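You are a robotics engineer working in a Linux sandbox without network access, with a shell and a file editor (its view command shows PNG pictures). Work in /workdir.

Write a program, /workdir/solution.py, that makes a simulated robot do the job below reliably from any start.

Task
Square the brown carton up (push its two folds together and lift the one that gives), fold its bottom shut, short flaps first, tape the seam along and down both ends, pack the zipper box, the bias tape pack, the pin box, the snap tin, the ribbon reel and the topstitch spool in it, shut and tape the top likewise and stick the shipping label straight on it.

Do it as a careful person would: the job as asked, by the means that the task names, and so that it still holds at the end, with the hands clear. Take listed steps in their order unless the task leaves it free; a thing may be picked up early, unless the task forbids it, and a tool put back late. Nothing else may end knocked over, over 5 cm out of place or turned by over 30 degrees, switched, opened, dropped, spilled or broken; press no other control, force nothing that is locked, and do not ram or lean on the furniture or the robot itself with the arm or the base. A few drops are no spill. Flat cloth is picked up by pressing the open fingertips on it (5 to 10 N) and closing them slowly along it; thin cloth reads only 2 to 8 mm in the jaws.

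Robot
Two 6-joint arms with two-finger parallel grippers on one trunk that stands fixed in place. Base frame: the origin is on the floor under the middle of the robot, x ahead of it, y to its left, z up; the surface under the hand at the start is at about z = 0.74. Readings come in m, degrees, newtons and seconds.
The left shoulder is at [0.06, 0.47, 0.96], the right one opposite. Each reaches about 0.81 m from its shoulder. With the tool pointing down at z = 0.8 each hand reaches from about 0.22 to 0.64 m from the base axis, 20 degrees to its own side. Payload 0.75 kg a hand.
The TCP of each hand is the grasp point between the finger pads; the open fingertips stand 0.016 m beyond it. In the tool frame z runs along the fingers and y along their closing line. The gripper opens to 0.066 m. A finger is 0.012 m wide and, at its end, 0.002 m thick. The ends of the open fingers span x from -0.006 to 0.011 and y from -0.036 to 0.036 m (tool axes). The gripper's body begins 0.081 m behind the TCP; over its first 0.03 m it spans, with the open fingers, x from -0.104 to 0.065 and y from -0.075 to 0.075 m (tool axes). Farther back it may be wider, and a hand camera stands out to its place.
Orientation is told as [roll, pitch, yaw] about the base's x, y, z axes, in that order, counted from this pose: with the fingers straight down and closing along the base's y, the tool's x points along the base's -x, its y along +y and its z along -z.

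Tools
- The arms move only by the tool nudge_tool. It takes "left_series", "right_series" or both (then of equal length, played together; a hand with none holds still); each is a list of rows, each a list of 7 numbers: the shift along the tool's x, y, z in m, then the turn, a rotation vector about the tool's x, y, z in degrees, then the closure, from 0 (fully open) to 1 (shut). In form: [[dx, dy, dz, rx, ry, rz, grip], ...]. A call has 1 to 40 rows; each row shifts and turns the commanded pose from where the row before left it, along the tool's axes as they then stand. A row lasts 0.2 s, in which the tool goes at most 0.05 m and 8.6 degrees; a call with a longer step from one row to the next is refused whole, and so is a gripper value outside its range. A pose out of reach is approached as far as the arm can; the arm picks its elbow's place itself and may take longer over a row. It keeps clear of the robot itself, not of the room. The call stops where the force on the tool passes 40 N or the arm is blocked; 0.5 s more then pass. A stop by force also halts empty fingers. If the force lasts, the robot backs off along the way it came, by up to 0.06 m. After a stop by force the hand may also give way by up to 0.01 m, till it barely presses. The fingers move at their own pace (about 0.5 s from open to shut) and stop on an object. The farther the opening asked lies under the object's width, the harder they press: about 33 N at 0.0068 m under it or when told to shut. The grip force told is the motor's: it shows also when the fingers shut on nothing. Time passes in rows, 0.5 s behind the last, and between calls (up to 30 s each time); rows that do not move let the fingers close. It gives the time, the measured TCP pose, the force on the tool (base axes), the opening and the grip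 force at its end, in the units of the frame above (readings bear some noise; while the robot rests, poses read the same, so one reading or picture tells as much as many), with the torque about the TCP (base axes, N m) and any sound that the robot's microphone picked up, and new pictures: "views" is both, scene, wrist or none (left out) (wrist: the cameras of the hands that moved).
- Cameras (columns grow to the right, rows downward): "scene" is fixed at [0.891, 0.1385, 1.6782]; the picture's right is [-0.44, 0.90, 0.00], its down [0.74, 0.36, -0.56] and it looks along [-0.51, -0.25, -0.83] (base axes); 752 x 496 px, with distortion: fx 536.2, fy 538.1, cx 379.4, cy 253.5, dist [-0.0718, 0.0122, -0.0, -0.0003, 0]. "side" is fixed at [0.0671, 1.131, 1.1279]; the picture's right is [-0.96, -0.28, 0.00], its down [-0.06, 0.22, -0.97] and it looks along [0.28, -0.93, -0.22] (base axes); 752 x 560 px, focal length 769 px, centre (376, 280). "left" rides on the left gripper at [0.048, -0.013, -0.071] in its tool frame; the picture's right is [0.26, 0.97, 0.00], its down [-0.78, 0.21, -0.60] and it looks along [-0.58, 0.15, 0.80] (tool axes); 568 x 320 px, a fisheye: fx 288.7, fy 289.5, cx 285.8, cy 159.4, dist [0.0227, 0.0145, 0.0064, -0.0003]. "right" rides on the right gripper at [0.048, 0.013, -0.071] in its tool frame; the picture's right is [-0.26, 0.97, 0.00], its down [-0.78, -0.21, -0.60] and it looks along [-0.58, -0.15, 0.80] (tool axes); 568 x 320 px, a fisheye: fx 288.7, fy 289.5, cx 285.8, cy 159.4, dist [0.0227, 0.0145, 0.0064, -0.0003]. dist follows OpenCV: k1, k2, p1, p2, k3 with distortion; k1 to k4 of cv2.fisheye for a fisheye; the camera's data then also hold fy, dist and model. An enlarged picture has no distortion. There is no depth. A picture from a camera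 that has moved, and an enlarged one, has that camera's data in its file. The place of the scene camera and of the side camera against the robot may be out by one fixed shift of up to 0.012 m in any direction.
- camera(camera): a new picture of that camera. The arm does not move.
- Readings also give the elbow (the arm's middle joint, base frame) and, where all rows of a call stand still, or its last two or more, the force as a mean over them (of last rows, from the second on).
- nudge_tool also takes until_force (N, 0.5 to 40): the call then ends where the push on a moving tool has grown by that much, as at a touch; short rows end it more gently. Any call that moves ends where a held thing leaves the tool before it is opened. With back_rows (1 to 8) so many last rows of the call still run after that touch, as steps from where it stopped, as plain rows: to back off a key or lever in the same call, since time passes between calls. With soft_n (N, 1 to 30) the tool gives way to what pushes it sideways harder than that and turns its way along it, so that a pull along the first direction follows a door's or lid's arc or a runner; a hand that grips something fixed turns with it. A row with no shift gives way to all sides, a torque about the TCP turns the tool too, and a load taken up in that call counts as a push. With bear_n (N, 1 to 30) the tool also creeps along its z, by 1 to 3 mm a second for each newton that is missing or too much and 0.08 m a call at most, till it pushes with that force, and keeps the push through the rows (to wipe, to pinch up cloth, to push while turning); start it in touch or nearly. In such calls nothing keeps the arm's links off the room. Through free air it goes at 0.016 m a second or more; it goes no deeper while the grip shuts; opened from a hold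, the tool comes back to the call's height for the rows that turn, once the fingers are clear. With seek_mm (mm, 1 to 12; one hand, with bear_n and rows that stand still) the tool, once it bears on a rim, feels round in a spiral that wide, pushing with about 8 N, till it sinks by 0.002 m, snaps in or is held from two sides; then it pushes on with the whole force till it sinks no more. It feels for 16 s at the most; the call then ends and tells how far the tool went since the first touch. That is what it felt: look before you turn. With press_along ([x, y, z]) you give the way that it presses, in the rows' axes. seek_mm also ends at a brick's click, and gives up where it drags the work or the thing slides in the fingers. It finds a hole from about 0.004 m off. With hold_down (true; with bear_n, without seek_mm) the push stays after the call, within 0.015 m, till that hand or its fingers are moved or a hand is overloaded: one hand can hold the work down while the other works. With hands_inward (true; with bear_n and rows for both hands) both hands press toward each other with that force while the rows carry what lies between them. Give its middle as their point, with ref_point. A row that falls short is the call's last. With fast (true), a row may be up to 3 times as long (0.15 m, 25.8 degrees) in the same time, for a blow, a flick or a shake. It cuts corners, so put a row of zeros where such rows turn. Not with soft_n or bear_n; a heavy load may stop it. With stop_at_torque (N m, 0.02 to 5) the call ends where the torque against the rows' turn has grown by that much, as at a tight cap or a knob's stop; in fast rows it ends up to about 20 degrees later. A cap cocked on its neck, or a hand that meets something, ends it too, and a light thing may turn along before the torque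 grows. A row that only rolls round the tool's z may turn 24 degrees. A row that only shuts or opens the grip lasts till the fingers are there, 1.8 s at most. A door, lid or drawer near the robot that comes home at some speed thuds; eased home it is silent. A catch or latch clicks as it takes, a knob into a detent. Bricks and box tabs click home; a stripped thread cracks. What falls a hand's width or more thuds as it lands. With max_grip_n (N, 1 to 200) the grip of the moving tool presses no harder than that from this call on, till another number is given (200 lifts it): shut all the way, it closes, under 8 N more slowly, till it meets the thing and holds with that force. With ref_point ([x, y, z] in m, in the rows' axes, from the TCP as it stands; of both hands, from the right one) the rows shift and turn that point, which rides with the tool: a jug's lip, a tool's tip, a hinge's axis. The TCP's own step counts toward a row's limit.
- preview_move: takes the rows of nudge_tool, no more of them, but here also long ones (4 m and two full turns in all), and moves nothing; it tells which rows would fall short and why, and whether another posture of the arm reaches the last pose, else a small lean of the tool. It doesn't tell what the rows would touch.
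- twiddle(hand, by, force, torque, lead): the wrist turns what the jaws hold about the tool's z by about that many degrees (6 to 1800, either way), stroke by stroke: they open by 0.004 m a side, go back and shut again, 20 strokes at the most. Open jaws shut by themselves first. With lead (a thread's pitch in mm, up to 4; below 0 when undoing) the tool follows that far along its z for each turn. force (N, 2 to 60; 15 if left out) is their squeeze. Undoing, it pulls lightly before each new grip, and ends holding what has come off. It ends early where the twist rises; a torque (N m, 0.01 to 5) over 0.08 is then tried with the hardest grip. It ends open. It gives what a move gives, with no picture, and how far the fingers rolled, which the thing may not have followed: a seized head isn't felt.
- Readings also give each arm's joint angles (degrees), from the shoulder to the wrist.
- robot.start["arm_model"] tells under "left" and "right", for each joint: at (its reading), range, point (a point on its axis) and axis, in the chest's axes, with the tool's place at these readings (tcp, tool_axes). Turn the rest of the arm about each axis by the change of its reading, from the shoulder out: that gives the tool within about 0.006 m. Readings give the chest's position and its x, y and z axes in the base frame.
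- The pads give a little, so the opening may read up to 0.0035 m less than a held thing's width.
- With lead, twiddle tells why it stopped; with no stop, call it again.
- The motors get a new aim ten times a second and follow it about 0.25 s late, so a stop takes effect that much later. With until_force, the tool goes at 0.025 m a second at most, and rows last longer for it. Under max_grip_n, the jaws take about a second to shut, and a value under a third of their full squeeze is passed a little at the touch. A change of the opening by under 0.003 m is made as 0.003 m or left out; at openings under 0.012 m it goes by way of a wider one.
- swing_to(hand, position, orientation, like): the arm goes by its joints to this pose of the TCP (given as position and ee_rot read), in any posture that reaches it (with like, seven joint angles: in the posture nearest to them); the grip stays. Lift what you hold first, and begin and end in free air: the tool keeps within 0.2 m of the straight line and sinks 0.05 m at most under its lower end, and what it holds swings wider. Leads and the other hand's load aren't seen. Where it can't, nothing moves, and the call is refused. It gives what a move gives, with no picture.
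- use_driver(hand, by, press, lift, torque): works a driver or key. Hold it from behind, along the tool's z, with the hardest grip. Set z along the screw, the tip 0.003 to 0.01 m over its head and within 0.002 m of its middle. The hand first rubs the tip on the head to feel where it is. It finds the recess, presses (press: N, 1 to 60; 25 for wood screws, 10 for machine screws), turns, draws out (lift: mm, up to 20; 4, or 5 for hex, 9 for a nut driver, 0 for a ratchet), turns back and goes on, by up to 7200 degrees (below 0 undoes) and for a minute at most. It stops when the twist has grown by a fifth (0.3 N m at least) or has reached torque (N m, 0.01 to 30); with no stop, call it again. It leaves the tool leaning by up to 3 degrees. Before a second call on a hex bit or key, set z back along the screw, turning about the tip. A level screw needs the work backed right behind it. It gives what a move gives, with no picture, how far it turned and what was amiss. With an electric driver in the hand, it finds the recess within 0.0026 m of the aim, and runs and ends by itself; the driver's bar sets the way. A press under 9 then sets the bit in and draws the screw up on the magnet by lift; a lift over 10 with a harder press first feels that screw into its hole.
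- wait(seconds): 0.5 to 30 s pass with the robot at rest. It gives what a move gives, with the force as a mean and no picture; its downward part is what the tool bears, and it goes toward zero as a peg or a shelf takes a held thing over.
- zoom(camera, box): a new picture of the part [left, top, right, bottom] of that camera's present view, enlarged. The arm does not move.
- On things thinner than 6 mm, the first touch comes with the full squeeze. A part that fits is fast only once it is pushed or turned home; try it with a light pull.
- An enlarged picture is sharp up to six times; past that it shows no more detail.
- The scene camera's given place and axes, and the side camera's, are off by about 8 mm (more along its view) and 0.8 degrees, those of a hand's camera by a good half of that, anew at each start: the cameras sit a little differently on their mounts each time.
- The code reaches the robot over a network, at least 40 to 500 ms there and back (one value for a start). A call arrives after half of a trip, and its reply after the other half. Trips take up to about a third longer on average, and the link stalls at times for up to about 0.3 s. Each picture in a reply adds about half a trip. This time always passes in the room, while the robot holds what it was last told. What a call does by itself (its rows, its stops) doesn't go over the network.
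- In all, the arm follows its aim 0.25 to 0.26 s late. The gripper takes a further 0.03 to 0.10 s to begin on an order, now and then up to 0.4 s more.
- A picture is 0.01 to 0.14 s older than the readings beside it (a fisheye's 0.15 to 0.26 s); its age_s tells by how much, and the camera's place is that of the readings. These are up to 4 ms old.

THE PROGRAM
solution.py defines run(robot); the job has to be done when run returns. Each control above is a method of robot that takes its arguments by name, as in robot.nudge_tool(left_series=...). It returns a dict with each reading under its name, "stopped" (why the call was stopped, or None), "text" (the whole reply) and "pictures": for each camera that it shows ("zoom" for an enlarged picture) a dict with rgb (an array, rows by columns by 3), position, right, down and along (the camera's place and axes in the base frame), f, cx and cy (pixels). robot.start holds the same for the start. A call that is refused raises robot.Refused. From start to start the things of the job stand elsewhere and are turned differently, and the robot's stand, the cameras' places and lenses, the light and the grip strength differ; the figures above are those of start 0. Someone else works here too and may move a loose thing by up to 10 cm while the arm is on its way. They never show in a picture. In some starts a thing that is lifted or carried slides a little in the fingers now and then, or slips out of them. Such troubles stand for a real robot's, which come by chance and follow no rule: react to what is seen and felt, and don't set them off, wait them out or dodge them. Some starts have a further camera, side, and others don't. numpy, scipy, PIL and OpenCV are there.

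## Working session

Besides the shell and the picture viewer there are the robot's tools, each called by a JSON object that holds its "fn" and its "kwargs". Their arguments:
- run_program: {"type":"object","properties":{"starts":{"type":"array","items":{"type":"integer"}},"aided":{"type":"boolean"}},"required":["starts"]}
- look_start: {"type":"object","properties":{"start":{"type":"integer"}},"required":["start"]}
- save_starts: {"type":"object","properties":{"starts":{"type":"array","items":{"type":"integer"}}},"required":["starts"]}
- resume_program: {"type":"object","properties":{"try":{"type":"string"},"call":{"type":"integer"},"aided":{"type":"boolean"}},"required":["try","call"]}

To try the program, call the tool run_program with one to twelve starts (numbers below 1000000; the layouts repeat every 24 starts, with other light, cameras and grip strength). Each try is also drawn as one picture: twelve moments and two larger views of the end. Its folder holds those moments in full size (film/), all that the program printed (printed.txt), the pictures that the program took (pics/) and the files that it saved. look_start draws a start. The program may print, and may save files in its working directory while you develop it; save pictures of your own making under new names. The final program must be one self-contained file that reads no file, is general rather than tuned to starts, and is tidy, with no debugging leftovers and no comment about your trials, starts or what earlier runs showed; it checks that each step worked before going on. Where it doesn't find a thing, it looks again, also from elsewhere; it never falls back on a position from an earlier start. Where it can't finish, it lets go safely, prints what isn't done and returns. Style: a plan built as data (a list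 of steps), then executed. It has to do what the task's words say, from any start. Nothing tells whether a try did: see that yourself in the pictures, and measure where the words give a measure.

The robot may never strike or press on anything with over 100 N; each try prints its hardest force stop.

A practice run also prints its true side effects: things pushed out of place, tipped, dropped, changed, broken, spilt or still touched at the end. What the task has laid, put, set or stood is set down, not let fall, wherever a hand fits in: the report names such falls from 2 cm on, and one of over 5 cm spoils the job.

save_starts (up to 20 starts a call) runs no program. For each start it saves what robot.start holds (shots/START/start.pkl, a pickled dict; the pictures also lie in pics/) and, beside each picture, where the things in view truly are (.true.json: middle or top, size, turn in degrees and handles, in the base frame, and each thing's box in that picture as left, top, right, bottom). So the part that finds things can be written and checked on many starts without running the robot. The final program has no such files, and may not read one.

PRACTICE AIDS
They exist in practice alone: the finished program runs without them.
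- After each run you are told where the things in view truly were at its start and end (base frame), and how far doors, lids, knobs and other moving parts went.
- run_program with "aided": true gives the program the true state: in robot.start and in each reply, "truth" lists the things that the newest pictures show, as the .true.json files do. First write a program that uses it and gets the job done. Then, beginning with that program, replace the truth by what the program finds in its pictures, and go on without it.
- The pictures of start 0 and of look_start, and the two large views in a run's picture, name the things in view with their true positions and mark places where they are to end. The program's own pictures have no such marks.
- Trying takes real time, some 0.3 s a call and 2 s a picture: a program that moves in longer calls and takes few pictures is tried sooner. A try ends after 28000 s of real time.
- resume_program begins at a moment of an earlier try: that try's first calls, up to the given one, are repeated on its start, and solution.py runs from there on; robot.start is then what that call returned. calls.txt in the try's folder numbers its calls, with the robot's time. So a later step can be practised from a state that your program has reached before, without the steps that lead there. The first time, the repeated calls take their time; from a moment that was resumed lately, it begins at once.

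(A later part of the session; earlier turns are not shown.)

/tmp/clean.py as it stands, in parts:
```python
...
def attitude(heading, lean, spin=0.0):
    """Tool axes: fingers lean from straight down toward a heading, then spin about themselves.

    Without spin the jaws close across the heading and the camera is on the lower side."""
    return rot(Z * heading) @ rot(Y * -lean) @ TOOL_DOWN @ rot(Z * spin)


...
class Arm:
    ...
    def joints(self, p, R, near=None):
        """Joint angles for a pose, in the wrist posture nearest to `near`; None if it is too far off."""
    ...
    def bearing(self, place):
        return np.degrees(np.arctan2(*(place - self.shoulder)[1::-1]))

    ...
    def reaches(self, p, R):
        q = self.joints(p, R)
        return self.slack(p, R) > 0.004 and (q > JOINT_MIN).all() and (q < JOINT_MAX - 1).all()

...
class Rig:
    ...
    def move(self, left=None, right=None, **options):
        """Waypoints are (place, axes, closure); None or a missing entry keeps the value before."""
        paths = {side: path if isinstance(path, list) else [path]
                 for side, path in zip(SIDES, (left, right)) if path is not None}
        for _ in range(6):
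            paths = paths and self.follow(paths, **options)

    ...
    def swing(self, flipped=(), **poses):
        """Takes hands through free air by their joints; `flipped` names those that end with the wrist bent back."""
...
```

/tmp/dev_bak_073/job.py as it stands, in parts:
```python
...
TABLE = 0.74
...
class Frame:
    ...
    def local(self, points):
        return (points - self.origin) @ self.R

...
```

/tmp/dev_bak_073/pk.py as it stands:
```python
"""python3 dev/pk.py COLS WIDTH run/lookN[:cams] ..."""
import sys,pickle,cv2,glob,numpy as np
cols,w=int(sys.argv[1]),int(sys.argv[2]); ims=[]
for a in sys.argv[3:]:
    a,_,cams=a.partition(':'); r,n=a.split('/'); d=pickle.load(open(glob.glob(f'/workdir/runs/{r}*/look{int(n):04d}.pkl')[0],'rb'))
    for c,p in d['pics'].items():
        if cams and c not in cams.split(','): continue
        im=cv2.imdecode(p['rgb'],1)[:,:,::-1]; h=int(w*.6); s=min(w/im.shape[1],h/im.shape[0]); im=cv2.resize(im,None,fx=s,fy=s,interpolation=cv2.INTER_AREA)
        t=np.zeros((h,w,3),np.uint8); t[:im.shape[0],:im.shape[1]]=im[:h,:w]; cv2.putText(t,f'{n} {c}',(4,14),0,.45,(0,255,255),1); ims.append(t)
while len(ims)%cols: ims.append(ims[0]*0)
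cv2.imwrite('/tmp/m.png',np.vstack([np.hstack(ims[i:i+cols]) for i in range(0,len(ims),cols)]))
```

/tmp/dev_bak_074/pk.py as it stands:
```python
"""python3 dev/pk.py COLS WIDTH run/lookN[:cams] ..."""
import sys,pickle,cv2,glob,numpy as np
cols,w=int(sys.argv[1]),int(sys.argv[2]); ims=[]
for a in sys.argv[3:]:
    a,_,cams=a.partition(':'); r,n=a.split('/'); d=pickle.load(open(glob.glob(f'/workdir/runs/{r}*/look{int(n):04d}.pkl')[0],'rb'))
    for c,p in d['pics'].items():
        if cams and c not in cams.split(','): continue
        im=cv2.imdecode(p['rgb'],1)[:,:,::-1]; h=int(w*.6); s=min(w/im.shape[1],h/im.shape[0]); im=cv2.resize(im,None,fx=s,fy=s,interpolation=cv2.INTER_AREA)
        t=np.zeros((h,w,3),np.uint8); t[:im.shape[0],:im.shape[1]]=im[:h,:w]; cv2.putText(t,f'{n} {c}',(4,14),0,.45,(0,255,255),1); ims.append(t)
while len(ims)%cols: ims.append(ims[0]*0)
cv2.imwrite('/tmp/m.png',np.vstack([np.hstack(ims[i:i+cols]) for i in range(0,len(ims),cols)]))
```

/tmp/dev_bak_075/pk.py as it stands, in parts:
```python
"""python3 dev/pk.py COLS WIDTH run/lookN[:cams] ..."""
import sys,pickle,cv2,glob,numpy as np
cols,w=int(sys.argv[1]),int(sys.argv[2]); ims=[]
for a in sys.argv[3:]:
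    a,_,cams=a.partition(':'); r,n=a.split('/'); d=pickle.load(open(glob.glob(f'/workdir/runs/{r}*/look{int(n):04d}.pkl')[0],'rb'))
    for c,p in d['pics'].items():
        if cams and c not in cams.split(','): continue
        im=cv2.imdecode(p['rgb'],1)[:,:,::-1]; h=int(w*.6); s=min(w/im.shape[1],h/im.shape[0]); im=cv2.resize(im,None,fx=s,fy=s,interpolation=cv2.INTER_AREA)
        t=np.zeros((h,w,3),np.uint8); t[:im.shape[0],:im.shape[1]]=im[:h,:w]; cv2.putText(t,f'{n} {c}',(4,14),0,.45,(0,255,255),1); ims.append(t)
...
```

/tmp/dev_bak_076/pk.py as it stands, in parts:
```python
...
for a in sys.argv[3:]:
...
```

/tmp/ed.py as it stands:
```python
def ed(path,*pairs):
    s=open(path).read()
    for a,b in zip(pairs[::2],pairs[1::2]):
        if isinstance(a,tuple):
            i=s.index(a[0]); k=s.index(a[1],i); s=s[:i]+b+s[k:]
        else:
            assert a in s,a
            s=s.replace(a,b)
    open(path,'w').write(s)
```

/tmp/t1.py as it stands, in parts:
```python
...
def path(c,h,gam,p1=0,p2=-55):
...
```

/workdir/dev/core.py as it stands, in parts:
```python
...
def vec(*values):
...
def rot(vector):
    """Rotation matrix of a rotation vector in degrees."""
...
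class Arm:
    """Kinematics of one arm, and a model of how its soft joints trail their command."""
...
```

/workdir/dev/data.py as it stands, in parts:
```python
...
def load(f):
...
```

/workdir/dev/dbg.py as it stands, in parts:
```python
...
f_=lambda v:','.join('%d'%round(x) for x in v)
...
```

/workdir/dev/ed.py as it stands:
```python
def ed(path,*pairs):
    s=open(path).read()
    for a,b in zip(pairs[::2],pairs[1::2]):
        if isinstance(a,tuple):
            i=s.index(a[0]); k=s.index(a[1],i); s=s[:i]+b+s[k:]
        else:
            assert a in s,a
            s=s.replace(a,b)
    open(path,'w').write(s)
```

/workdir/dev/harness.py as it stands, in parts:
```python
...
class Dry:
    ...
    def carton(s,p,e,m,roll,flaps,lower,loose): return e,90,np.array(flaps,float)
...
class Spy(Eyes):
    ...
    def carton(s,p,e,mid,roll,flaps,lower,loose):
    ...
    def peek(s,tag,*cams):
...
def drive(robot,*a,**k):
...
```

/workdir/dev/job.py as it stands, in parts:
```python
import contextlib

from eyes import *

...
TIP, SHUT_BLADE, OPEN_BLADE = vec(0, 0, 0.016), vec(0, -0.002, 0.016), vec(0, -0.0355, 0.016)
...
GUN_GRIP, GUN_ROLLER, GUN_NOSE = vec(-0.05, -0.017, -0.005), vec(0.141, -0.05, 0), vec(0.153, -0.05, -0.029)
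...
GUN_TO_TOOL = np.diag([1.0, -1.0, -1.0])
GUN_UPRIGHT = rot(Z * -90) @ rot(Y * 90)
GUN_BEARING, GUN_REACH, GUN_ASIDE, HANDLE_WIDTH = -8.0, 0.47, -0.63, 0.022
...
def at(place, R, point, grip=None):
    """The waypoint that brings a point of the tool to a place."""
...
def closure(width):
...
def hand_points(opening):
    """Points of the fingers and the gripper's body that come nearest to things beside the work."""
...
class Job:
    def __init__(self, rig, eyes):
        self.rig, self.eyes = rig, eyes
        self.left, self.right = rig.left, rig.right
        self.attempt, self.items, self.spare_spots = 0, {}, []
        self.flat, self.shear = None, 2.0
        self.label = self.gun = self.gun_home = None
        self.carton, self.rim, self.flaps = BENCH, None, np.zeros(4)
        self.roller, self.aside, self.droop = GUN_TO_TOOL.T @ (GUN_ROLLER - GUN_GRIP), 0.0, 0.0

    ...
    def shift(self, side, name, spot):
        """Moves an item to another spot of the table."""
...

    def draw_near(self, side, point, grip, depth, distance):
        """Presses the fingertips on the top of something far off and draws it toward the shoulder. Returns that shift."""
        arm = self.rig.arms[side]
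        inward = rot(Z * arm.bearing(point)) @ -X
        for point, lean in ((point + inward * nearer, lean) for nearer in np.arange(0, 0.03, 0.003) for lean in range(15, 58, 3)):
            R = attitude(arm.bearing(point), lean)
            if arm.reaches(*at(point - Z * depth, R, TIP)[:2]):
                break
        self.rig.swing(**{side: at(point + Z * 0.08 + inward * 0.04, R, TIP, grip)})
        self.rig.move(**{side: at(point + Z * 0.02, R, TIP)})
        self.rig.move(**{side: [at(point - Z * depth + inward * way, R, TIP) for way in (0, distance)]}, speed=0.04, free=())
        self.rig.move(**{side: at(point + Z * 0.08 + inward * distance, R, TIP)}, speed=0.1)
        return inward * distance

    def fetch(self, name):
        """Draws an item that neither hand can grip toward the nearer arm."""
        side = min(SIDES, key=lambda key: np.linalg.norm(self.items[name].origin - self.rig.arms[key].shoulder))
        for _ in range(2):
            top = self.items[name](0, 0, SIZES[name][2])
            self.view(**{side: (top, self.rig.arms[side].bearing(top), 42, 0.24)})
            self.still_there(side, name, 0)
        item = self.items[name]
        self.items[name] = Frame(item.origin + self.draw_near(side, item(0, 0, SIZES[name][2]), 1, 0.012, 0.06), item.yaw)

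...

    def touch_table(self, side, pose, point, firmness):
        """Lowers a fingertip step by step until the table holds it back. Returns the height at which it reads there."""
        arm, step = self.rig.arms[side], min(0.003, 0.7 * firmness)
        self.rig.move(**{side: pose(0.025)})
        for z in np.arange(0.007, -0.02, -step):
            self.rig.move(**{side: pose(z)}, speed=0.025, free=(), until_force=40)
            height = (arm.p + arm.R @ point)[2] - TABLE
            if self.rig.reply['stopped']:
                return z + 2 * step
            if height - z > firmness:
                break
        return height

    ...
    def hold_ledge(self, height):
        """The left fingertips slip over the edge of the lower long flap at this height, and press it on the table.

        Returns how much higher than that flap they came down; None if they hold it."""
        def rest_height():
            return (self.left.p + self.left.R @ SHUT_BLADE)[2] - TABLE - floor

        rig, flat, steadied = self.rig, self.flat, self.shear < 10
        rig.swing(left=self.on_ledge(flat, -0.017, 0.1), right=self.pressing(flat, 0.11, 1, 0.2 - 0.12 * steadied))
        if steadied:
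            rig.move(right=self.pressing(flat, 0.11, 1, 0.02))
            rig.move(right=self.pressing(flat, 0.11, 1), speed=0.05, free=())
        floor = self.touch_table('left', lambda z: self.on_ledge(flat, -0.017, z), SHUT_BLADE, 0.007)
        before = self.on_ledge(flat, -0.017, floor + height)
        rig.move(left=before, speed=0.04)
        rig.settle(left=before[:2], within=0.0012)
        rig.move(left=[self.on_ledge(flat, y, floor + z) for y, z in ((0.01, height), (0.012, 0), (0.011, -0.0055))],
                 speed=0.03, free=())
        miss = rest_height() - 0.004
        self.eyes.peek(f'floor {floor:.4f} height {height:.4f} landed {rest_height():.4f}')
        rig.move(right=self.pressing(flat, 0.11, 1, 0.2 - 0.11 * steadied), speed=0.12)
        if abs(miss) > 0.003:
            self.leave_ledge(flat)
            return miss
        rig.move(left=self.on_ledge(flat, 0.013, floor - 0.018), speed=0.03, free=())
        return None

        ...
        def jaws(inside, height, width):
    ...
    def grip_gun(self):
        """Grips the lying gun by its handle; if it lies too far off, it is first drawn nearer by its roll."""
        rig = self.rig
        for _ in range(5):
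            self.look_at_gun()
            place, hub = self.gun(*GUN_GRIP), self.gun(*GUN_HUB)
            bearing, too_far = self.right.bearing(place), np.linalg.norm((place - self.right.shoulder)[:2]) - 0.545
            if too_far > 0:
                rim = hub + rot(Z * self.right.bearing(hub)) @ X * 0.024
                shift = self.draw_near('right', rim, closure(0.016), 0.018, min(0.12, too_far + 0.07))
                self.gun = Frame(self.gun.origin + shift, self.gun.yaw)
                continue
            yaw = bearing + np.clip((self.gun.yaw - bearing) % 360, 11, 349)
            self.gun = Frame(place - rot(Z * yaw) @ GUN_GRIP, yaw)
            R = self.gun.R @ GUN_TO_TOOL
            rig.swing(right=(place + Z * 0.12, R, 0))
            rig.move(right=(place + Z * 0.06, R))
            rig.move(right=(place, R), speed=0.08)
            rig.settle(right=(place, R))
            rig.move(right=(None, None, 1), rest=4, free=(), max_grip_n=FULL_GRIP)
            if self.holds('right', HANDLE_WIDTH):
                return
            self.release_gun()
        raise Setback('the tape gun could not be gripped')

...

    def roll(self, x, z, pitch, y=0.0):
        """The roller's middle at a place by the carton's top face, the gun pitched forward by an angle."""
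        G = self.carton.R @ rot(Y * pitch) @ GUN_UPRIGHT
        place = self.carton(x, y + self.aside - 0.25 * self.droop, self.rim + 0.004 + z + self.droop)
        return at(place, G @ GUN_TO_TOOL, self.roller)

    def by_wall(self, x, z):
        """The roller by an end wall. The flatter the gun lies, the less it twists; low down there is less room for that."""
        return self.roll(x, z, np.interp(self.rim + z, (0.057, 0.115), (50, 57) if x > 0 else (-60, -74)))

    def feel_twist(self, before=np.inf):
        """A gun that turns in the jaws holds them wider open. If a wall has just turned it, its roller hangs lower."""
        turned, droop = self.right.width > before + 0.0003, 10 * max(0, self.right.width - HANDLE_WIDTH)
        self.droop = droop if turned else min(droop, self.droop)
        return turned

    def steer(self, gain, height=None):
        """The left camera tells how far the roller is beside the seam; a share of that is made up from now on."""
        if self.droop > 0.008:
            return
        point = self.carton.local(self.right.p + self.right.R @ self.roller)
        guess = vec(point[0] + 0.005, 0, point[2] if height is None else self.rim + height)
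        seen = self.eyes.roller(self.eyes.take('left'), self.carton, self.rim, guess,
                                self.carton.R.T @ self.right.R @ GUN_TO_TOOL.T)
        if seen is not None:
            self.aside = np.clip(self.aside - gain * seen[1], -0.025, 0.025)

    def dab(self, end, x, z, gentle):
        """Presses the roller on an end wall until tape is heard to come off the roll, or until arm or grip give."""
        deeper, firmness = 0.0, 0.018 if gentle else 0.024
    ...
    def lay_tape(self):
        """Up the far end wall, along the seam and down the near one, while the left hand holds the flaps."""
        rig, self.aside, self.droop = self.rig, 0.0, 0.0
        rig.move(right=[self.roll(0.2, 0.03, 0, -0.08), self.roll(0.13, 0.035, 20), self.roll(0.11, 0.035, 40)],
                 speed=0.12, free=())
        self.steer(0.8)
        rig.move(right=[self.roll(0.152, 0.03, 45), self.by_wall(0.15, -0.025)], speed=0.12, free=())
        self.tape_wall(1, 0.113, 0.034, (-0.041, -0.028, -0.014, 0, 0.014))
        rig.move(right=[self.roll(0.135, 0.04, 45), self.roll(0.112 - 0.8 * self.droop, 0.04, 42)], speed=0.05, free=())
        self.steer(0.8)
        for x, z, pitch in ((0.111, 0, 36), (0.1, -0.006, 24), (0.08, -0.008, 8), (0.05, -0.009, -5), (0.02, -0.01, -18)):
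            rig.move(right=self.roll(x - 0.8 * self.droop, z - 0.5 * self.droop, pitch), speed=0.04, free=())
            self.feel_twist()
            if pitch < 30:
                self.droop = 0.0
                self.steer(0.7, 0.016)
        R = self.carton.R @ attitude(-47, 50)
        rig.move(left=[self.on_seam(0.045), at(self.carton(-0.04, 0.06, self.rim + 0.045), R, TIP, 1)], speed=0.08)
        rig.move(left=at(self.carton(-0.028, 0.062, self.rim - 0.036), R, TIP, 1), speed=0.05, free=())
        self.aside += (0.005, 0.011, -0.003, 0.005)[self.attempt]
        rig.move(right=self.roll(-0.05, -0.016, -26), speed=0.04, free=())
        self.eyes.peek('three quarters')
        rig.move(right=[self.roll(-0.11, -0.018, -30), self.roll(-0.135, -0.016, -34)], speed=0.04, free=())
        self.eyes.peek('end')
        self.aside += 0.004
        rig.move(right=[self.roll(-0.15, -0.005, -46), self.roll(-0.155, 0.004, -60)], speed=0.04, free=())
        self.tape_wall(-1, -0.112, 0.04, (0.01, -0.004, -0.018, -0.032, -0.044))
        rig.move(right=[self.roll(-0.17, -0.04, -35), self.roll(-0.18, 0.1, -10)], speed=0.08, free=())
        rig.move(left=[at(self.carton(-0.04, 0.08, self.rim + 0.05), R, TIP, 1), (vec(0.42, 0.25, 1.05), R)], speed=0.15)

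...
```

```bash
cd /workdir && export OMP_NUM_THREADS=1 OPENBLAS_NUM_THREADS=1 && python3 - <<'EOF'
import sys; sys.path.insert(0,'dev')
from ed import ed
ed('dev/job.py',
"self.roller, self.aside, self.droop = GUN_TO_TOOL.T @ (GUN_ROLLER - GUN_GRIP), 0.0, 0.0",
"self.roller, self.track, self.aside, self.droop = GUN_TO_TOOL.T @ (GUN_ROLLER - GUN_GRIP), 0.0, 0.0, 0.0",
('    def roll(self','    def by_wall'),
'''    def roll(self, x, z, pitch, y=0.0):
        """The roller's middle at a place by the carton's top face, the gun pitched forward by an angle.

        The grip stays close to the track on which the roller came down, or the gun would keel over in the jaws."""
        swerve = self.aside - np.clip(self.aside, self.track - 0.004, self.track + 0.004)
        G = self.carton.R @ rot(Y * pitch) @ GUN_UPRIGHT @ rot(Y * np.degrees(swerve / np.linalg.norm(self.roller)))
        return at(self.carton(x, y + self.aside, self.rim + 0.004 + z + self.droop), G @ GUN_TO_TOOL, self.roller)

''',
"10 * max(0, self.right.width - HANDLE_WIDTH)","np.clip(15 * (self.right.width - HANDLE_WIDTH), 0, 0.028)",
'''            self.aside = np.clip(self.aside - gain * seen[1], -0.025, 0.025)
''','''            self.aside = np.clip(self.aside - gain * seen[1], -0.025, 0.025)
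        if height is None:
            self.track = self.aside
''',
"rig, self.aside, self.droop = self.rig, 0.0, 0.0","rig, self.track, self.aside, self.droop = self.rig, 0.0, 0.0, 0.0",
('    def touch_table','        arm, step = self.rig'),
'''    def touch(self, side, pose, point, firmness, level=TABLE):
        """Lowers a fingertip step by step until a surface holds it back. Returns the height at which it reads there."""
''',
"height = (arm.p + arm.R @ point)[2] - TABLE\n","height = (arm.p + arm.R @ point)[2] - level\n",
"self.touch_table(","self.touch(",
'''        self.rig.move(**{side: at(point + Z * 0.02, R, TIP)})
        self.rig.move(**{side: [at(point - Z * depth + inward * way, R, TIP) for way in (0, distance)]}, speed=0.04, free=())
''','''        height = self.touch(side, lambda z: at(point + Z * z, R, TIP), TIP, 0.008, point[2])
        self.eyes.peek(f'touched {height:.3f} lean {lean} at {point.round(3)}', side)
        self.rig.move(**{side: [at(point + Z * (height - depth) + inward * way, R, TIP) for way in (0, distance)]},
                      speed=0.04, free=())
        self.eyes.peek('drawn', side)
''',
"SIZES[name][2]), 1, 0.012, 0.06)","SIZES[name][2]), 1, 0.06)",
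"closure(0.016), 0.018, min(","closure(0.016), min(",
"def draw_near(self, side, point, grip, depth, distance):","def draw_near(self, side, point, grip, distance):",
"at(point - Z * depth, R, TIP)[:2]","at(point - Z * 0.012, R, TIP)[:2]",
"(height - depth)","(height - 0.018)")
EOF
cat > solution.py <<'EOF'
import sys
sys.path.insert(0,'/workdir/dev')
from harness import *
def probe(j):
    rig=j.rig; j.aside=j.track=j.droop=0
    rig.move(right=[j.roll(-.1,.1,-10),j.roll(.1,.08,20),j.roll(.16,.04,50)],speed=.12,free=())
    for x in (.155,.18,.205):
        out=[]
        for z in (-.125,-.111,-.097,-.06):
            rig.move(right=j.roll(x,z,54),speed=.06,free=(),rest=1)
            out.append(f_((j.carton.local(j.right.p+j.right.R@j.roller)-vec(x,0,j.rim+.004+z))*1000))
        print('   probe',x,out)
    rig.move(right=j.roll(.17,.04,30),speed=.1,free=())
Job.probe=probe
def run(robot):
    t=robot.start['t']
    def setup(j):
        job.TRIES=1; j.let_go=lambda:None
    if t<200: drive(robot,[[('clear_table',)]],'076_start8/s77.pkl',setup=setup)
    else: drive(robot,[[('lay_tape',),('probe',)]],'076_start13/s244.pkl',setup=setup)
EOF
python3 -c "
import sys; sys.path.insert(0,'dev')
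from job import *
class R: pass
rig=R(); rig.left,rig.right=Arm('left'),Arm('right')
j=Job(rig,None); j.rim=.185
for a in (0,.004,.014):
    j.aside=a; p,Rm,_=j.roll(0,0,0); print(j.carton.local(p).round(4), j.carton.local(p+Rm@j.roller).round(4))
"
```

```text
[0.033 0.005 0.38 ] [0.    0.    0.189]
[0.033 0.009 0.38 ] [0.    0.004 0.189]
[0.033  0.0091 0.38  ] [-0.     0.014  0.189]
```

{"fn": "resume_program", "kwargs": {"try": "076_start8", "call": 77, "aided": true}}

```text
start 8: the program ran to its end; ended at 138 s after 0 calls; force stops 0; side effects: none; picture: runs/080_start8/film.png
truly, at the start (base frame, m): brown carton middle [0.427, -0.205, 0.742], turned -90.0 degrees; zipper box middle [0.488, 0.031, 0.754], turned 11.0 degrees; brown carton inside top [0.382, -0.205, 0.828], turned -90.0 degrees; bias tape pack middle [0.518, 0.16, 0.751], turned 178.0 degrees; pin box middle [0.312, 0.01, 0.752], turned -86.0 degrees; snap tin middle [0.427, 0.189, 0.755], turned -156.0 degrees; ribbon reel middle [0.627, -0.094, 0.754], turned 116.0 degrees; topstitch spool middle [0.481, -0.05, 0.768], turned 163.0 degrees; shipping label middle [0.622, 0.06, 0.815], turned -90.0 degrees; brown carton left bottom flap middle [0.337, -0.17, 0.749], turned to 0.0 degrees (shut 90.0, open 0.0); brown carton front bottom flap middle [0.333, -0.205, 0.742], turned to 0.0 degrees (shut 90.0, open 0.0); brown carton left wall middle [0.427, -0.17, 0.749], turned to 2.0 degrees (shut 90.0, open 0.0); brown carton back bottom flap middle [0.333, -0.375, 0.752], turned to 0.0 degrees (shut 90.0, open 0.0); brown carton left top flap middle [0.517, -0.17, 0.749], turned to 0.0 degrees (shut 90.0, open 0.0); brown carton back wall middle [0.427,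 -0.375, 0.752], turned to 178.0 degrees (shut 90.0, open 0.0); brown carton front top flap middle [0.521, -0.205, 0.742], turned to 0.0 degrees (shut 90.0, open 0.0)
truly, at the end (base frame, m): brown carton middle [0.427, -0.205, 0.742], turned -90.0 degrees; zipper box middle [0.355, 0.477, 0.754], turned 0.0 degrees; brown carton inside top [0.382, -0.205, 0.828], turned -90.0 degrees; bias tape pack middle [0.445, 0.399, 0.751], turned 179.0 degrees; pin box middle [0.357, 0.34, 0.752], turned -1.0 degrees; snap tin middle [0.427, 0.189, 0.755], turned -156.0 degrees; ribbon reel middle [0.712, -0.065, 0.754], turned 121.0 degrees; topstitch spool middle [0.354, 0.615, 0.768], turned -118.0 degrees; shipping label middle [0.622, 0.06, 0.815], turned -90.0 degrees; brown carton left top flap middle [0.517, -0.17, 0.749], turned to 0.0 degrees (shut 90.0, open 0.0); brown carton front top flap middle [0.521, -0.205, 0.742], turned to 0.0 degrees (shut 90.0, open 0.0); label feeder middle [0.648, 0.06, 0.777], turned -90.0 degrees; brown carton left wall middle [0.427, -0.17, 0.749], turned to 2.0 degrees (shut 90.0, open 0.0); carton leaflet middle [0.836, -0.32, 0.873], turned -90.0 degrees; brown carton left bottom flap middle [0.337, -0.17, 0.749], turned to 0.0 degrees (shut 90.0, open 0.0); brown carton back top flap middle [0.521, -0.375, 0.752], turned to 0.0 degrees (shut 90.0, open 0.0)
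truly, parts that move: brown carton left bottom flap turns from 90 (shut) to 0 (open) degrees: 0 at the start, 0 to 0 on the way, 0 at the end; brown carton front bottom flap turns from 90 (shut) to 0 (open) degrees: 0 at the start, 0 to 0 on the way, 0 at the end; brown carton left wall turns from 90 (shut) to 0 (open) degrees: 2 at the start, 2 to 2 on the way, 2 at the end; brown carton back bottom flap turns from 90 (shut) to 0 (open) degrees: 0 at the start, 0 to 0 on the way, 0 at the end; brown carton left top flap turns from 90 (shut) to 0 (open) degrees: 0 at the start, 0 to 0 on the way, 0 at the end; brown carton back wall turns from 90 (shut) to 0 (open) degrees: 178 at the start, 178 to 178 on the way, 178 at the end; brown carton front top flap turns from 90 (shut) to 0 (open) degrees: 0 at the start, 0 to 0 on the way, 0 at the end; brown carton back top flap turns from 90 (shut) to 0 (open) degrees: 0 at the start, 0 to 0 on the way, 0 at the end
== clear_table [] call 77 t=138
GAVE UP ('clear_table',)
```

```bash
cd /workdir; cut -c1-170 runs/080_start8/log.txt
```

```text
== clear_table [] call 77 t=138
Setback in "clear table": Can't get local object 'run.<locals>.setup.<locals>.<lambda>'
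   SETBACK  77 AttributeError Can't get local object 'run.<locals>.setup.<locals>.<lambda>' [1035]
Traceback (most recent call last):
  File "/workdir/dev/job.py", line 1035, in carry_out
    self.do(*step)
    ~~~~~~~^^^^^^^
  File "/workdir/dev/harness.py", line 111, in do
    else: pickle.dump(dict(rig={k:v for k,v in b.__dict__.items() if k not in('robot','reply','job')},eyes={k:v for k,v in j.eyes.__dict__.items() if k not in('rig','last
          ~~~~~~~~~~~^^^^^^^^^^^^^^^^^^^^^^^^^^^^^^^^^^^^^^^^^^^^^^^^^^^^^^^^^^^^^^^^^^^^^^^^^^^^^^^^^^^^^^^^^^^^^^^^^^^^^^^^^^^^^^^^^^^^^^^^^^^^^^^^^^^^^^^^^^^^^^^^^^^^^
AttributeError: Can't get local object 'run.<locals>.setup.<locals>.<lambda>'
GAVE UP ('clear_table',)
```

```bash
cd /workdir && sed -i 's/job.TRIES=1; j.let_go=lambda:None/job.TRIES=1; DJob.let_go=lambda s:None/' solution.py
```

```text
(no output)
```

{"fn": "resume_program", "kwargs": {"try": "076_start8", "call": 77, "aided": true}}

```text
start 8: the program ran to its end; ended at 169 s after 25 calls; force stops 0; side effects: none; picture: runs/081_start8/film.png
truly, at the start (base frame, m): brown carton middle [0.427, -0.205, 0.742], turned -90.0 degrees; zipper box middle [0.488, 0.031, 0.754], turned 11.0 degrees; brown carton inside top [0.382, -0.205, 0.828], turned -90.0 degrees; bias tape pack middle [0.518, 0.16, 0.751], turned 178.0 degrees; pin box middle [0.312, 0.01, 0.752], turned -86.0 degrees; snap tin middle [0.427, 0.189, 0.755], turned -156.0 degrees; ribbon reel middle [0.627, -0.094, 0.754], turned 116.0 degrees; topstitch spool middle [0.481, -0.05, 0.768], turned 163.0 degrees; shipping label middle [0.622, 0.06, 0.815], turned -90.0 degrees; brown carton left bottom flap middle [0.337, -0.17, 0.749], turned to 0.0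 degrees (shut 90.0, open 0.0); brown carton front bottom flap middle [0.333, -0.205, 0.742], turned to 0.0 degrees (shut 90.0, open 0.0); brown carton left wall middle [0.427, -0.17, 0.749], turned to 2.0 degrees (shut 90.0, open 0.0); brown carton back bottom flap middle [0.333, -0.375, 0.752], turned to 0.0 degrees (shut 90.0, open 0.0); brown carton left top flap middle [0.517, -0.17, 0.749], turned to 0.0 degrees (shut 90.0, open 0.0); brown carton back wall middle [0.427, -0.375, 0.752], turned to 178.0 degrees (shut 90.0, open 0.0); brown carton front top flap middle [0.521, -0.205, 0.742], turned to 0.0 degrees (shut 90.0, open 0.0)
truly, at the end (base frame, m): brown carton middle [0.427, -0.205, 0.742], turned -90.0 degrees; zipper box middle [0.355, 0.477, 0.754], turned 0.0 degrees; brown carton inside top [0.382, -0.205, 0.828], turned -90.0 degrees; bias tape pack middle [0.445, 0.399, 0.751], turned 179.0 degrees; pin box middle [0.357, 0.34, 0.752], turned -1.0 degrees; snap tin middle [0.427, 0.189, 0.755], turned -156.0 degrees; ribbon reel middle [0.712, -0.065, 0.754], turned 121.0 degrees; topstitch spool middle [0.354, 0.615, 0.768], turned -118.0 degrees; shipping label middle [0.622, 0.06, 0.815], turned -90.0 degrees; brown carton left top flap middle [0.517, -0.17, 0.749], turned to 0.0 degrees (shut 90.0, open 0.0); brown carton front top flap middle [0.521, -0.205, 0.742], turned to 0.0 degrees (shut 90.0, open 0.0); brown carton left wall middle [0.427, -0.17, 0.749], turned to 2.0 degrees (shut 90.0, open 0.0); label feeder middle [0.648, 0.06, 0.777], turned -90.0 degrees; brown carton back top flap middle [0.521, -0.375, 0.752], turned to 0.0 degrees (shut 90.0, open 0.0); brown carton left bottom flap middle [0.337, -0.17, 0.749], turned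 to 0.0 degrees (shut 90.0, open 0.0); carton leaflet middle [0.836, -0.32, 0.873], turned -90.0 degrees
truly, parts that move: brown carton left bottom flap turns from 90 (shut) to 0 (open) degrees: 0 at the start, 0 to 0 on the way, 0 at the end; brown carton front bottom flap turns from 90 (shut) to 0 (open) degrees: 0 at the start, 0 to 0 on the way, 0 at the end; brown carton left wall turns from 90 (shut) to 0 (open) degrees: 2 at the start, 2 to 2 on the way, 2 at the end; brown carton back bottom flap turns from 90 (shut) to 0 (open) degrees: 0 at the start, 0 to 0 on the way, 0 at the end; brown carton left top flap turns from 90 (shut) to 0 (open) degrees: 0 at the start, 0 to 0 on the way, 0 at the end; brown carton back wall turns from 90 (shut) to 0 (open) degrees: 178 at the start, 178 to 178 on the way, 178 at the end; brown carton front top flap turns from 90 (shut) to 0 (open) degrees: 0 at the start, 0 to 0 on the way, 0 at the end; brown carton back top flap turns from 90 (shut) to 0 (open) degrees: 0 at the start, 0 to 0 on the way, 0 at the end
== clear_table [] call 77 t=138
GAVE UP ('clear_table',)
```

```bash
cd /workdir; cut -c1-170 runs/081_start8/log.txt
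```

```text
== clear_table [] call 77 t=138
   [80] ribbon reel 717,-60,-61 moved 43,14,0 s0.71 err 5,5,0 z 740 tilt 0
   [82] ribbon reel 717,-60,-63 moved 0,0,0 s0.79 err 5,5,0 z 740 tilt 0
   [95] touched -0.017 lean 51 at [ 0.684 -0.081  0.768]: l e=-1,1,-4 F=-1,1,0 w=57.8 r e=1,1,0 F=-6,-3,2 w=0.0   [95] T carton(427,-205,742 yaw -90.0 tilt 0)  bt=0 ft=0 
   [98] drawn: l e=-1,1,-4 F=-1,1,0 w=57.8 r e=9,4,17 F=6,6,1 w=0.0   [98] T carton(427,-205,742 yaw -90.0 tilt 0)  bt=0 ft=0 lb=0 lt=0 lw=2
   [102] ribbon reel 717,-60,-61 moved 50,32,0 s0.71 err 5,5,0 z 740 tilt 0
Setback in "clear table": the ribbon reel is out of reach
   SETBACK  102 Setback the ribbon reel is out of reach [1035, 1028, 338, 320, 270, 251, 225, 208]
GAVE UP ('clear_table',)
```

```bash
cd /workdir && export OMP_NUM_THREADS=1 OPENBLAS_NUM_THREADS=1 && python3 - <<'EOF'
import sys; sys.path.insert(0,'dev')
from job import *
a=Arm('right')
for z in (.756,.768):
  for lean in range(45,76,3):
    R=attitude(30,lean); d=rot(Z*30)@X
    rs=[r for r in np.arange(.6,.82,.002) if a.reaches(*at(vec(*(a.shoulder+d*r)[:2],z),R,TIP)[:2])]
    p=at(vec(*(a.shoulder+d*rs[-1])[:2],z),R,TIP)[0]
    print(z,lean,'%.3f'%rs[-1],a.joints(p,R).round(),'low %.3f'%((p+hand_points(0)@R.T)[:,2].min()-TABLE))
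EOF
sed -n '/def draw_near/,/def fetch/p' dev/job.py
```

```text
0.756 45 0.732 [30. 68. 44.  0. 23. -0.] low 0.008
0.756 48 0.736 [30. 68. 46.  0. 19. -0.] low 0.008
0.756 51 0.740 [30. 68. 47. -0. 14.  0.] low 0.007
0.756 54 0.742 [30. 68. 49.  0.  9.  0.] low 0.007
0.756 57 0.744 [30. 68. 51. -0.  4.  0.] low 0.003
    def draw_near(self, side, point, grip, distance):
        """Presses the fingertips on the top of something far off and draws it toward the shoulder. Returns that shift."""
        arm = self.rig.arms[side]
        inward = rot(Z * arm.bearing(point)) @ -X
        for point, lean in ((point + inward * nearer, lean) for nearer in np.arange(0, 0.03, 0.003) for lean in range(15, 58, 3)):
            R = attitude(arm.bearing(point), lean)
            if arm.reaches(*at(point - Z * 0.012, R, TIP)[:2]):
                break
        self.rig.swing(**{side: at(point + Z * 0.08 + inward * 0.04, R, TIP, grip)})
        height = self.touch(side, lambda z: at(point + Z * z, R, TIP), TIP, 0.008, point[2])
        self.eyes.peek(f'touched {height:.3f} lean {lean} at {point.round(3)}', side)
        self.rig.move(**{side: [at(point + Z * (height - 0.018) + inward * way, R, TIP) for way in (0, distance)]},
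                      speed=0.04, free=())
        self.eyes.peek('drawn', side)
        self.rig.move(**{side: at(point + Z * 0.08 + inward * distance, R, TIP)}, speed=0.1)
        return inward * distance

    def fetch(self, name):Traceback (most recent call last):
  File "<stdin>", line 8, in <module>
IndexError: list index out of range
```

```bash
cd /workdir && export OMP_NUM_THREADS=1 OPENBLAS_NUM_THREADS=1 && python3 - <<'EOF'
import sys; sys.path.insert(0,'dev')
from ed import ed
ed('dev/job.py',
('    def draw_near','        self.rig.swing(**{side: at(point + Z * 0.08'),
'''    def draw_near(self, side, top, grip, distance):
        """Presses the fingertips on the top of something far off and draws it toward the shoulder. Returns that shift."""
        arm = self.rig.arms[side]
        inward = rot(Z * arm.bearing(top)) @ -X
        for nearer, lean in itertools.product(np.arange(0, 0.03, 0.002), range(15, 58, 3)):
            point, R = top + inward * nearer, attitude(arm.bearing(top), lean)
            if arm.reaches(*at(point, R, TIP)[:2]):
                break
''',
"import contextlib\n","import contextlib\nimport itertools\n")
EOF
grep -n "import" dev/build.py | head
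```

```text
2:import re,sys,ast
7:    out='import sys,types\nSRC=%r\n'%{n:rd(n).replace("sys.path.insert(0,'/workdir/dev')","pass") for n in names}
10:from harness import *
19:import contextlib
20:import re
22:import cv2
23:import numpy as np
24:from scipy.linalg import block_diag
25:from scipy.spatial.transform import Rotation
```

{"fn": "resume_program", "kwargs": {"try": "076_start8", "call": 77, "aided": true}}

```text
start 8: the program ran to its end; ended at 165 s after 19 calls; force stops 0; side effects: none; picture: runs/082_start8/film.png
truly, at the start (base frame, m): brown carton middle [0.427, -0.205, 0.742], turned -90.0 degrees; zipper box middle [0.488, 0.031, 0.754], turned 11.0 degrees; brown carton inside top [0.382, -0.205, 0.828], turned -90.0 degrees; bias tape pack middle [0.518, 0.16, 0.751], turned 178.0 degrees; pin box middle [0.312, 0.01, 0.752], turned -86.0 degrees; snap tin middle [0.427, 0.189, 0.755], turned -156.0 degrees; ribbon reel middle [0.627, -0.094, 0.754], turned 116.0 degrees; topstitch spool middle [0.481, -0.05, 0.768], turned 163.0 degrees; shipping label middle [0.622, 0.06, 0.815], turned -90.0 degrees; brown carton left bottom flap middle [0.337, -0.17, 0.749], turned to 0.0 degrees (shut 90.0, open 0.0); brown carton front bottom flap middle [0.333, -0.205, 0.742], turned to 0.0 degrees (shut 90.0, open 0.0); brown carton left wall middle [0.427, -0.17, 0.749], turned to 2.0 degrees (shut 90.0, open 0.0); brown carton back bottom flap middle [0.333, -0.375, 0.752], turned to 0.0 degrees (shut 90.0, open 0.0); brown carton left top flap middle [0.517, -0.17, 0.749], turned to 0.0 degrees (shut 90.0, open 0.0); brown carton back wall middle [0.427, -0.375, 0.752], turned to 178.0 degrees (shut 90.0, open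 0.0); brown carton front top flap middle [0.521, -0.205, 0.742], turned to 0.0 degrees (shut 90.0, open 0.0)
truly, at the end (base frame, m): brown carton middle [0.427, -0.205, 0.742], turned -90.0 degrees; zipper box middle [0.355, 0.477, 0.754], turned 0.0 degrees; brown carton inside top [0.382, -0.205, 0.828], turned -90.0 degrees; bias tape pack middle [0.445, 0.399, 0.751], turned 179.0 degrees; pin box middle [0.357, 0.34, 0.752], turned -1.0 degrees; snap tin middle [0.427, 0.189, 0.755], turned -156.0 degrees; ribbon reel middle [0.718, -0.062, 0.754], turned 122.0 degrees; topstitch spool middle [0.354, 0.615, 0.768], turned -118.0 degrees; shipping label middle [0.622, 0.06, 0.815], turned -90.0 degrees; brown carton left top flap middle [0.517, -0.17, 0.749], turned to 0.0 degrees (shut 90.0, open 0.0); brown carton front top flap middle [0.521, -0.205, 0.742], turned to 0.0 degrees (shut 90.0, open 0.0); brown carton left wall middle [0.427, -0.17, 0.749], turned to 2.0 degrees (shut 90.0, open 0.0); label feeder middle [0.648, 0.06, 0.777], turned -90.0 degrees; brown carton back top flap middle [0.521, -0.375, 0.752], turned to 0.0 degrees (shut 90.0, open 0.0); brown carton left bottom flap middle [0.337, -0.17, 0.749], turned to 0.0 degrees (shut 90.0, open 0.0); brown carton front bottom flap middle [0.333, -0.205, 0.742], turned to 0.0 degrees (shut 90.0, open 0.0)
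truly, parts that move: brown carton left bottom flap turns from 90 (shut) to 0 (open) degrees: 0 at the start, 0 to 0 on the way, 0 at the end; brown carton front bottom flap turns from 90 (shut) to 0 (open) degrees: 0 at the start, 0 to 0 on the way, 0 at the end; brown carton left wall turns from 90 (shut) to 0 (open) degrees: 2 at the start, 2 to 2 on the way, 2 at the end; brown carton back bottom flap turns from 90 (shut) to 0 (open) degrees: 0 at the start, 0 to 0 on the way, 0 at the end; brown carton left top flap turns from 90 (shut) to 0 (open) degrees: 0 at the start, 0 to 0 on the way, 0 at the end; brown carton back wall turns from 90 (shut) to 0 (open) degrees: 178 at the start, 178 to 178 on the way, 178 at the end; brown carton front top flap turns from 90 (shut) to 0 (open) degrees: 0 at the start, 0 to 0 on the way, 0 at the end; brown carton back top flap turns from 90 (shut) to 0 (open) degrees: 0 at the start, 0 to 0 on the way, 0 at the end
== clear_table [] call 77 t=138
GAVE UP ('clear_table',)
```

{"fn": "resume_program", "kwargs": {"try": "076_start13", "call": 244, "aided": true}}

```text
start 13: the program ran to its end; ended at 840 s after 132 calls; force stops 0; side effects: parcel gun is still touched; picture: runs/083_start13/film.png
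truly, at the start (base frame, m): brown carton middle [0.427, -0.105, 0.742], turned -90.0 degrees; zipper box middle [0.32, 0.267, 0.754], turned -178.0 degrees; brown carton inside top [0.382, -0.105, 0.828], turned -90.0 degrees; bias tape pack middle [0.525, 0.079, 0.751], turned -141.0 degrees; pin box middle [0.312, 0.096, 0.752], turned -130.0 degrees; snap tin middle [0.418, 0.177, 0.755], turned -104.0 degrees; ribbon reel middle [0.597, 0.264, 0.754], turned 5.0 degrees; topstitch spool middle [0.498, 0.281, 0.768], turned 180.0 degrees; shipping label middle [0.622, 0.16, 0.815], turned -90.0 degrees; brown carton left bottom flap middle [0.337, -0.07, 0.749], turned to 0.0 degrees (shut 90.0, open 0.0); brown carton front bottom flap middle [0.333, -0.105, 0.742], turned to 0.0 degrees (shut 90.0, open 0.0); brown carton left wall middle [0.427, -0.07, 0.749], turned to 2.0 degrees (shut 90.0, open 0.0); brown carton back bottom flap middle [0.333, -0.275, 0.752], turned to 0.0 degrees (shut 90.0, open 0.0); brown carton left top flap middle [0.517, -0.07, 0.749], turned to 0.0 degrees (shut 90.0, open 0.0); brown carton back wall middle [0.427, -0.275, 0.752], turned to 178.0 degrees (shut 90.0, open 0.0); brown carton front top flap middle [0.521, -0.105, 0.742], turned to 0.0 degrees (shut 90.0, open 0.0)
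truly, at the end (base frame, m): brown carton middle [0.377, -0.22, 0.876], turned -45.0 degrees; zipper box middle [0.32, 0.267, 0.754], turned -178.0 degrees; brown carton inside top [0.439, -0.158, 0.921], turned -45.0 degrees; bias tape pack middle [0.361, 0.575, 0.751], turned -180.0 degrees; pin box middle [0.361, 0.438, 0.752], turned 0.0 degrees; snap tin middle [0.418, 0.177, 0.755], turned -104.0 degrees; ribbon reel middle [0.597, 0.264, 0.754], turned 5.0 degrees; topstitch spool middle [0.498, 0.281, 0.768], turned 180.0 degrees; shipping label middle [0.622, 0.16, 0.815], turned -90.0 degrees; red tape gun middle [0.643, -0.365, 1.052], turned 122.0 degrees; brown carton right bottom flap middle [0.497, -0.215, 0.923], turned to 90.1 degrees (shut 90.0, open 0.0); brown carton right wall middle [0.527, -0.247, 0.876], turned to 87.8 degrees (shut 90.0, open 0.0); brown carton back bottom flap middle [0.474, -0.132, 0.927], turned to 90.3 degrees (shut 90.0, open 0.0); brown carton front bottom flap middle [0.408, -0.189, 0.927], turned to 90.1 degrees (shut 90.0, open 0.0); carton leaflet middle [0.843, -0.218, 0.873], turned -89.0 degrees; brown carton left wall middle [0.355, -0.074, 0.876], turned to 87.8 degrees (shut 90.0, open 0.0)
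truly, parts that move: brown carton left bottom flap turns from 90 (shut) to 0 (open) degrees: 0 at the start, 0 to 91.7 on the way, 90.9 at the end; brown carton front bottom flap turns from 90 (shut) to 0 (open) degrees: 0 at the start, 0 to 90.3 on the way, 90.1 at the end; brown carton left wall turns from 90 (shut) to 0 (open) degrees: 2 at the start, 2 to 87.8 on the way, 87.8 at the end; brown carton back bottom flap turns from 90 (shut) to 0 (open) degrees: 0 at the start, 0 to 90.3 on the way, 90.3 at the end; brown carton left top flap turns from 90 (shut) to 0 (open) degrees: 0 at the start, 0 to 1.2 on the way, 1.2 at the end; brown carton back wall turns from 90 (shut) to 0 (open) degrees: 178 at the start, 92.2 to 178 on the way, 92.2 at the end; brown carton front top flap turns from 90 (shut) to 0 (open) degrees: 0 at the start, 0 to 0 on the way, 0 at the end; brown carton right bottom flap turns from 90 (shut) to 0 (open) degrees: 90.4 at the start, 90.1 to 90.4 on the way, 90.1 at the end
== end call 376
== end call 376
```

```bash
cd /workdir; cut -c1-150 runs/082_start8/log.txt; sed -E 's/ +/ /g' runs/083_start13/log.txt | cut -c1-120
```

```text
== clear_table [] call 77 t=138
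   [80] ribbon reel 718,-60,-66 moved 43,14,0 s0.70 err 6,5,0 z 740 tilt 0
   [82] ribbon reel 717,-61,-67 moved -1,-1,0 s0.79 err 5,4,0 z 740 tilt 0
   [89] touched 0.010 lean 57 at [ 0.697 -0.073  0.768]: l e=-1,1,-3 F=0,0,1 w=57.8 r e=3,4,9 F=-7,-4,5 w=0.0   [89] T carton(427,-205,742 yaw -90.0 t
   [92] drawn: l e=-1,1,-3 F=-1,0,1 w=57.8 r e=1,1,0 F=5,3,-3 w=0.0   [92] T carton(427,-205,742 yaw -90.0 tilt 0)  bt=0 ft=0 lb=0 lt=0 lw=2
   [96] ribbon reel 723,-58,-62 moved 57,35,0 s0.71 err 5,4,0 z 740 tilt 0
Setback in "clear table": the ribbon reel is out of reach
   SETBACK  96 Setback the ribbon reel is out of reach [1036, 1029, 339, 321, 271, 252, 226, 209]
GAVE UP ('clear_table',)
== lay_tape [] call 244 t=627
 [246] roller guess 119,0,32 seen 107,-2,31 s0.62 aside 0 w 21.9 true 116,-3,30
 [250] dab 0.000 -0.041 lag 0.013 w 0.0228: read 126,0,-50 true 138,1,-72 carton 1,1,136 0
 NOTE 253 heard: rip
 [254] dab 0.000 -0.028 lag 0.012 w 0.0228: read 125,0,-26 true 137,3,-49 carton 1,1,136 0
 NOTE 257 heard: rip
 [258] dab 0.000 -0.014 lag 0.012 w 0.0228: read 125,0,-12 true 138,3,-36 carton 1,1,136 0
 [262] dab 0.000 0.000 lag 0.012 w 0.0230: read 125,1,1 true 138,6,-21 carton 1,1,136 0
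 [264] dab 0.006 0.000 lag 0.014 w 0.0237: read 121,1,1 true 137,7,-27 carton 1,1,136 0
 NOTE 267 heard: rip
 [268] dab 0.000 0.014 lag 0.006 w 0.0237: read 119,2,32 true 135,7,2 carton 1,1,136 0
 [273] roller guess 111,0,12 seen 111,7,12 s0.45 aside 1 w 21.9 true 110,4,12
 NOTE 274 heard: rip
 [275] roller guess 84,0,12 seen 63,-9,11 s0.59 aside -3 w 22.5 true 68,-15,12
 NOTE 276 heard: rip
 [277] roller guess 57,0,12 seen 41,-6,12 s0.78 aside 3 w 22.8 true 37,-5,12
 NOTE 278 heard: rip
 [279] roller guess 33,0,12 seen 55,-4,10 s0.52 aside 7 w 21.9 true 28,-3,12
 NOTE 282 heard: rip, rip
 [283] three quarters: read -39,23,-1 true -9,-1,12 carton 1,4,136 0
 NOTE 284 heard: rip, rip
 [285] end: read -127,21,-5 true -100,-3,13 carton 1,4,136 0
 NOTE 286 heard: rip
 NOTE 288 heard: rip
 [289] dab 0.000 0.010 lag 0.009 w 0.0232: read -121,21,4 true -135,1,-19 carton 2,3,136 1
 [293] dab 0.000 -0.004 lag 0.009 w 0.0232: read -121,22,6 true -134,2,-17 carton 2,3,136 1
 NOTE 294 heard: rip
 [295] dab 0.009 -0.004 lag 0.010 w 0.0242: read -113,21,7 true -134,1,-25 carton 2,3,136 1
 [299] dab 0.000 -0.018 lag 0.001 w 0.0244: read -113,20,2 true -133,2,-30 carton 2,3,136 1
 [301] dab 0.010 -0.018 lag 0.010 w 0.0244: read -112,20,2 true -133,1,-30 carton 2,3,136 1
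 [303] dab 0.018 -0.018 lag 0.011 w 0.0253: read -105,21,2 true -135,2,-38 carton 2,3,136 1
 [307] dab 0.000 -0.032 lag -0.004 w 0.0253: read -108,20,-10 true -136,3,-51 carton 2,3,136 1
 [309] dab 0.010 -0.032 lag 0.003 w 0.0253: read -105,21,-12 true -135,4,-53 carton 1,4,136 1
 [311] dab 0.020 -0.032 lag 0.012 w 0.0255: read -104,22,-11 true -134,2,-52 carton 1,4,136 1
 [315] dab 0.000 -0.044 lag -0.004 w 0.0255: read -108,19,-24 true -138,3,-66 carton 1,4,136 1
 [317] dab 0.010 -0.044 lag 0.002 w 0.0255: read -104,19,-26 true -135,1,-67 carton 1,4,136 1
 [319] dab 0.020 -0.044 lag 0.011 w 0.0258: read -103,21,-25 true -134,3,-68 carton 2,4,136 1
 [323] dab 0.000 0.010 lag -0.002 w 0.0258: read -110,22,30 true -140,4,-13 carton 2,4,136 1
 [325] dab 0.010 0.010 lag 0.002 w 0.0258: read -104,21,30 true -134,3,-13 carton 2,4,136 1
 NOTE 326 heard: rip
 [327] dab 0.020 0.010 lag 0.011 w 0.0258: read -103,21,29 true -135,3,-13 carton 2,3,136 1
 [331] dab 0.000 -0.004 lag -0.002 w 0.0258: read -110,21,16 true -140,3,-27 carton 2,3,136 1
 [333] dab 0.010 -0.004 lag 0.001 w 0.0258: read -103,21,15 true -133,4,-28 carton 2,3,136 1
 NOTE 334 heard: rip
 [335] dab 0.020 -0.004 lag 0.011 w 0.0258: read -103,21,15 true -134,3,-28 carton 3,4,136 1
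 [339] dab 0.000 -0.018 lag -0.003 w 0.0258: read -109,21,3 true -141,3,-41 carton 2,3,136 1
 [341] dab 0.010 -0.018 lag 0.001 w 0.0258: read -103,21,1 true -134,3,-42 carton 3,4,136 1
 NOTE 342 heard: rip
 [343] dab 0.020 -0.018 lag 0.010 w 0.0258: read -102,21,1 true -135,4,-42 carton 3,4,136 1
 [347] dab 0.000 -0.032 lag -0.003 w 0.0258: read -109,21,-12 true -141,3,-55 carton 3,4,136 1
 [349] dab 0.010 -0.032 lag 0.001 w 0.0258: read -103,20,-13 true -134,3,-56 carton 3,4,136 1
 [351] dab 0.020 -0.032 lag 0.010 w 0.0258: read -102,22,-13 true -135,3,-56 carton 2,4,136 1
 [355] dab 0.000 -0.044 lag -0.004 w 0.0260: read -108,22,-23 true -139,4,-67 carton 3,4,136 1
 [357] dab 0.010 -0.044 lag 0.000 w 0.0258: read -102,21,-25 true -135,3,-70 carton 3,4,136 1
 [359] dab 0.020 -0.044 lag 0.009 w 0.0258: read -101,22,-25 true -134,5,-68 carton 3,4,136 1
 NOTE 361 heard: snap
== probe [] call 362 t=806
 probe 0.155 ['6,-1,-5', '4,-2,-9', '4,-2,-9', '5,-1,-9']
 probe 0.18 ['4,-1,-4', '3,-1,-9', '4,-1,-9', '5,0,-9']
 probe 0.205 ['3,-1,-3', '3,-1,-9', '3,-1,-9', '4,-1,-9']
== end call 376
```

```bash
cd /workdir && export OMP_NUM_THREADS=1 OPENBLAS_NUM_THREADS=1 && python3 dev/pk.py 4 450 082_start8/89 082_start8/92 && python3 - <<'EOF'
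import pickle,numpy as np
for n in (89,92):
    d=pickle.load(open(f'runs/082_start8/look{n:04d}.pkl','rb')); a=d['arms']['right']
    print(a['told'][2],a['q'].round(1),(a['p']+a['R'][:,2]*.016).round(3),d['Tall']['ribbon reel']['centre'],d['errors'][1].round(1))
EOF
```

```text
[32.1 68.1 47.2  0.8  8.5 -1.4] [31.9 67.6 47.5  2.   6.8 -2.2] [ 0.7   -0.07   0.778] [0.715, -0.063, 0.754] [-0.2 -0.5  0.3  1.2 -1.7 -0.8  0.   0.  -0. ]
[32.1 57.5 73.7 -2.1 -6.4  1.2] [31.9 57.  74.  -0.9 -8.1  0.4] [ 0.647 -0.105  0.759] [0.718, -0.062, 0.754] [-0.2 -0.5  0.3  1.2 -1.7 -0.8  0.   0.  -0. ]
```

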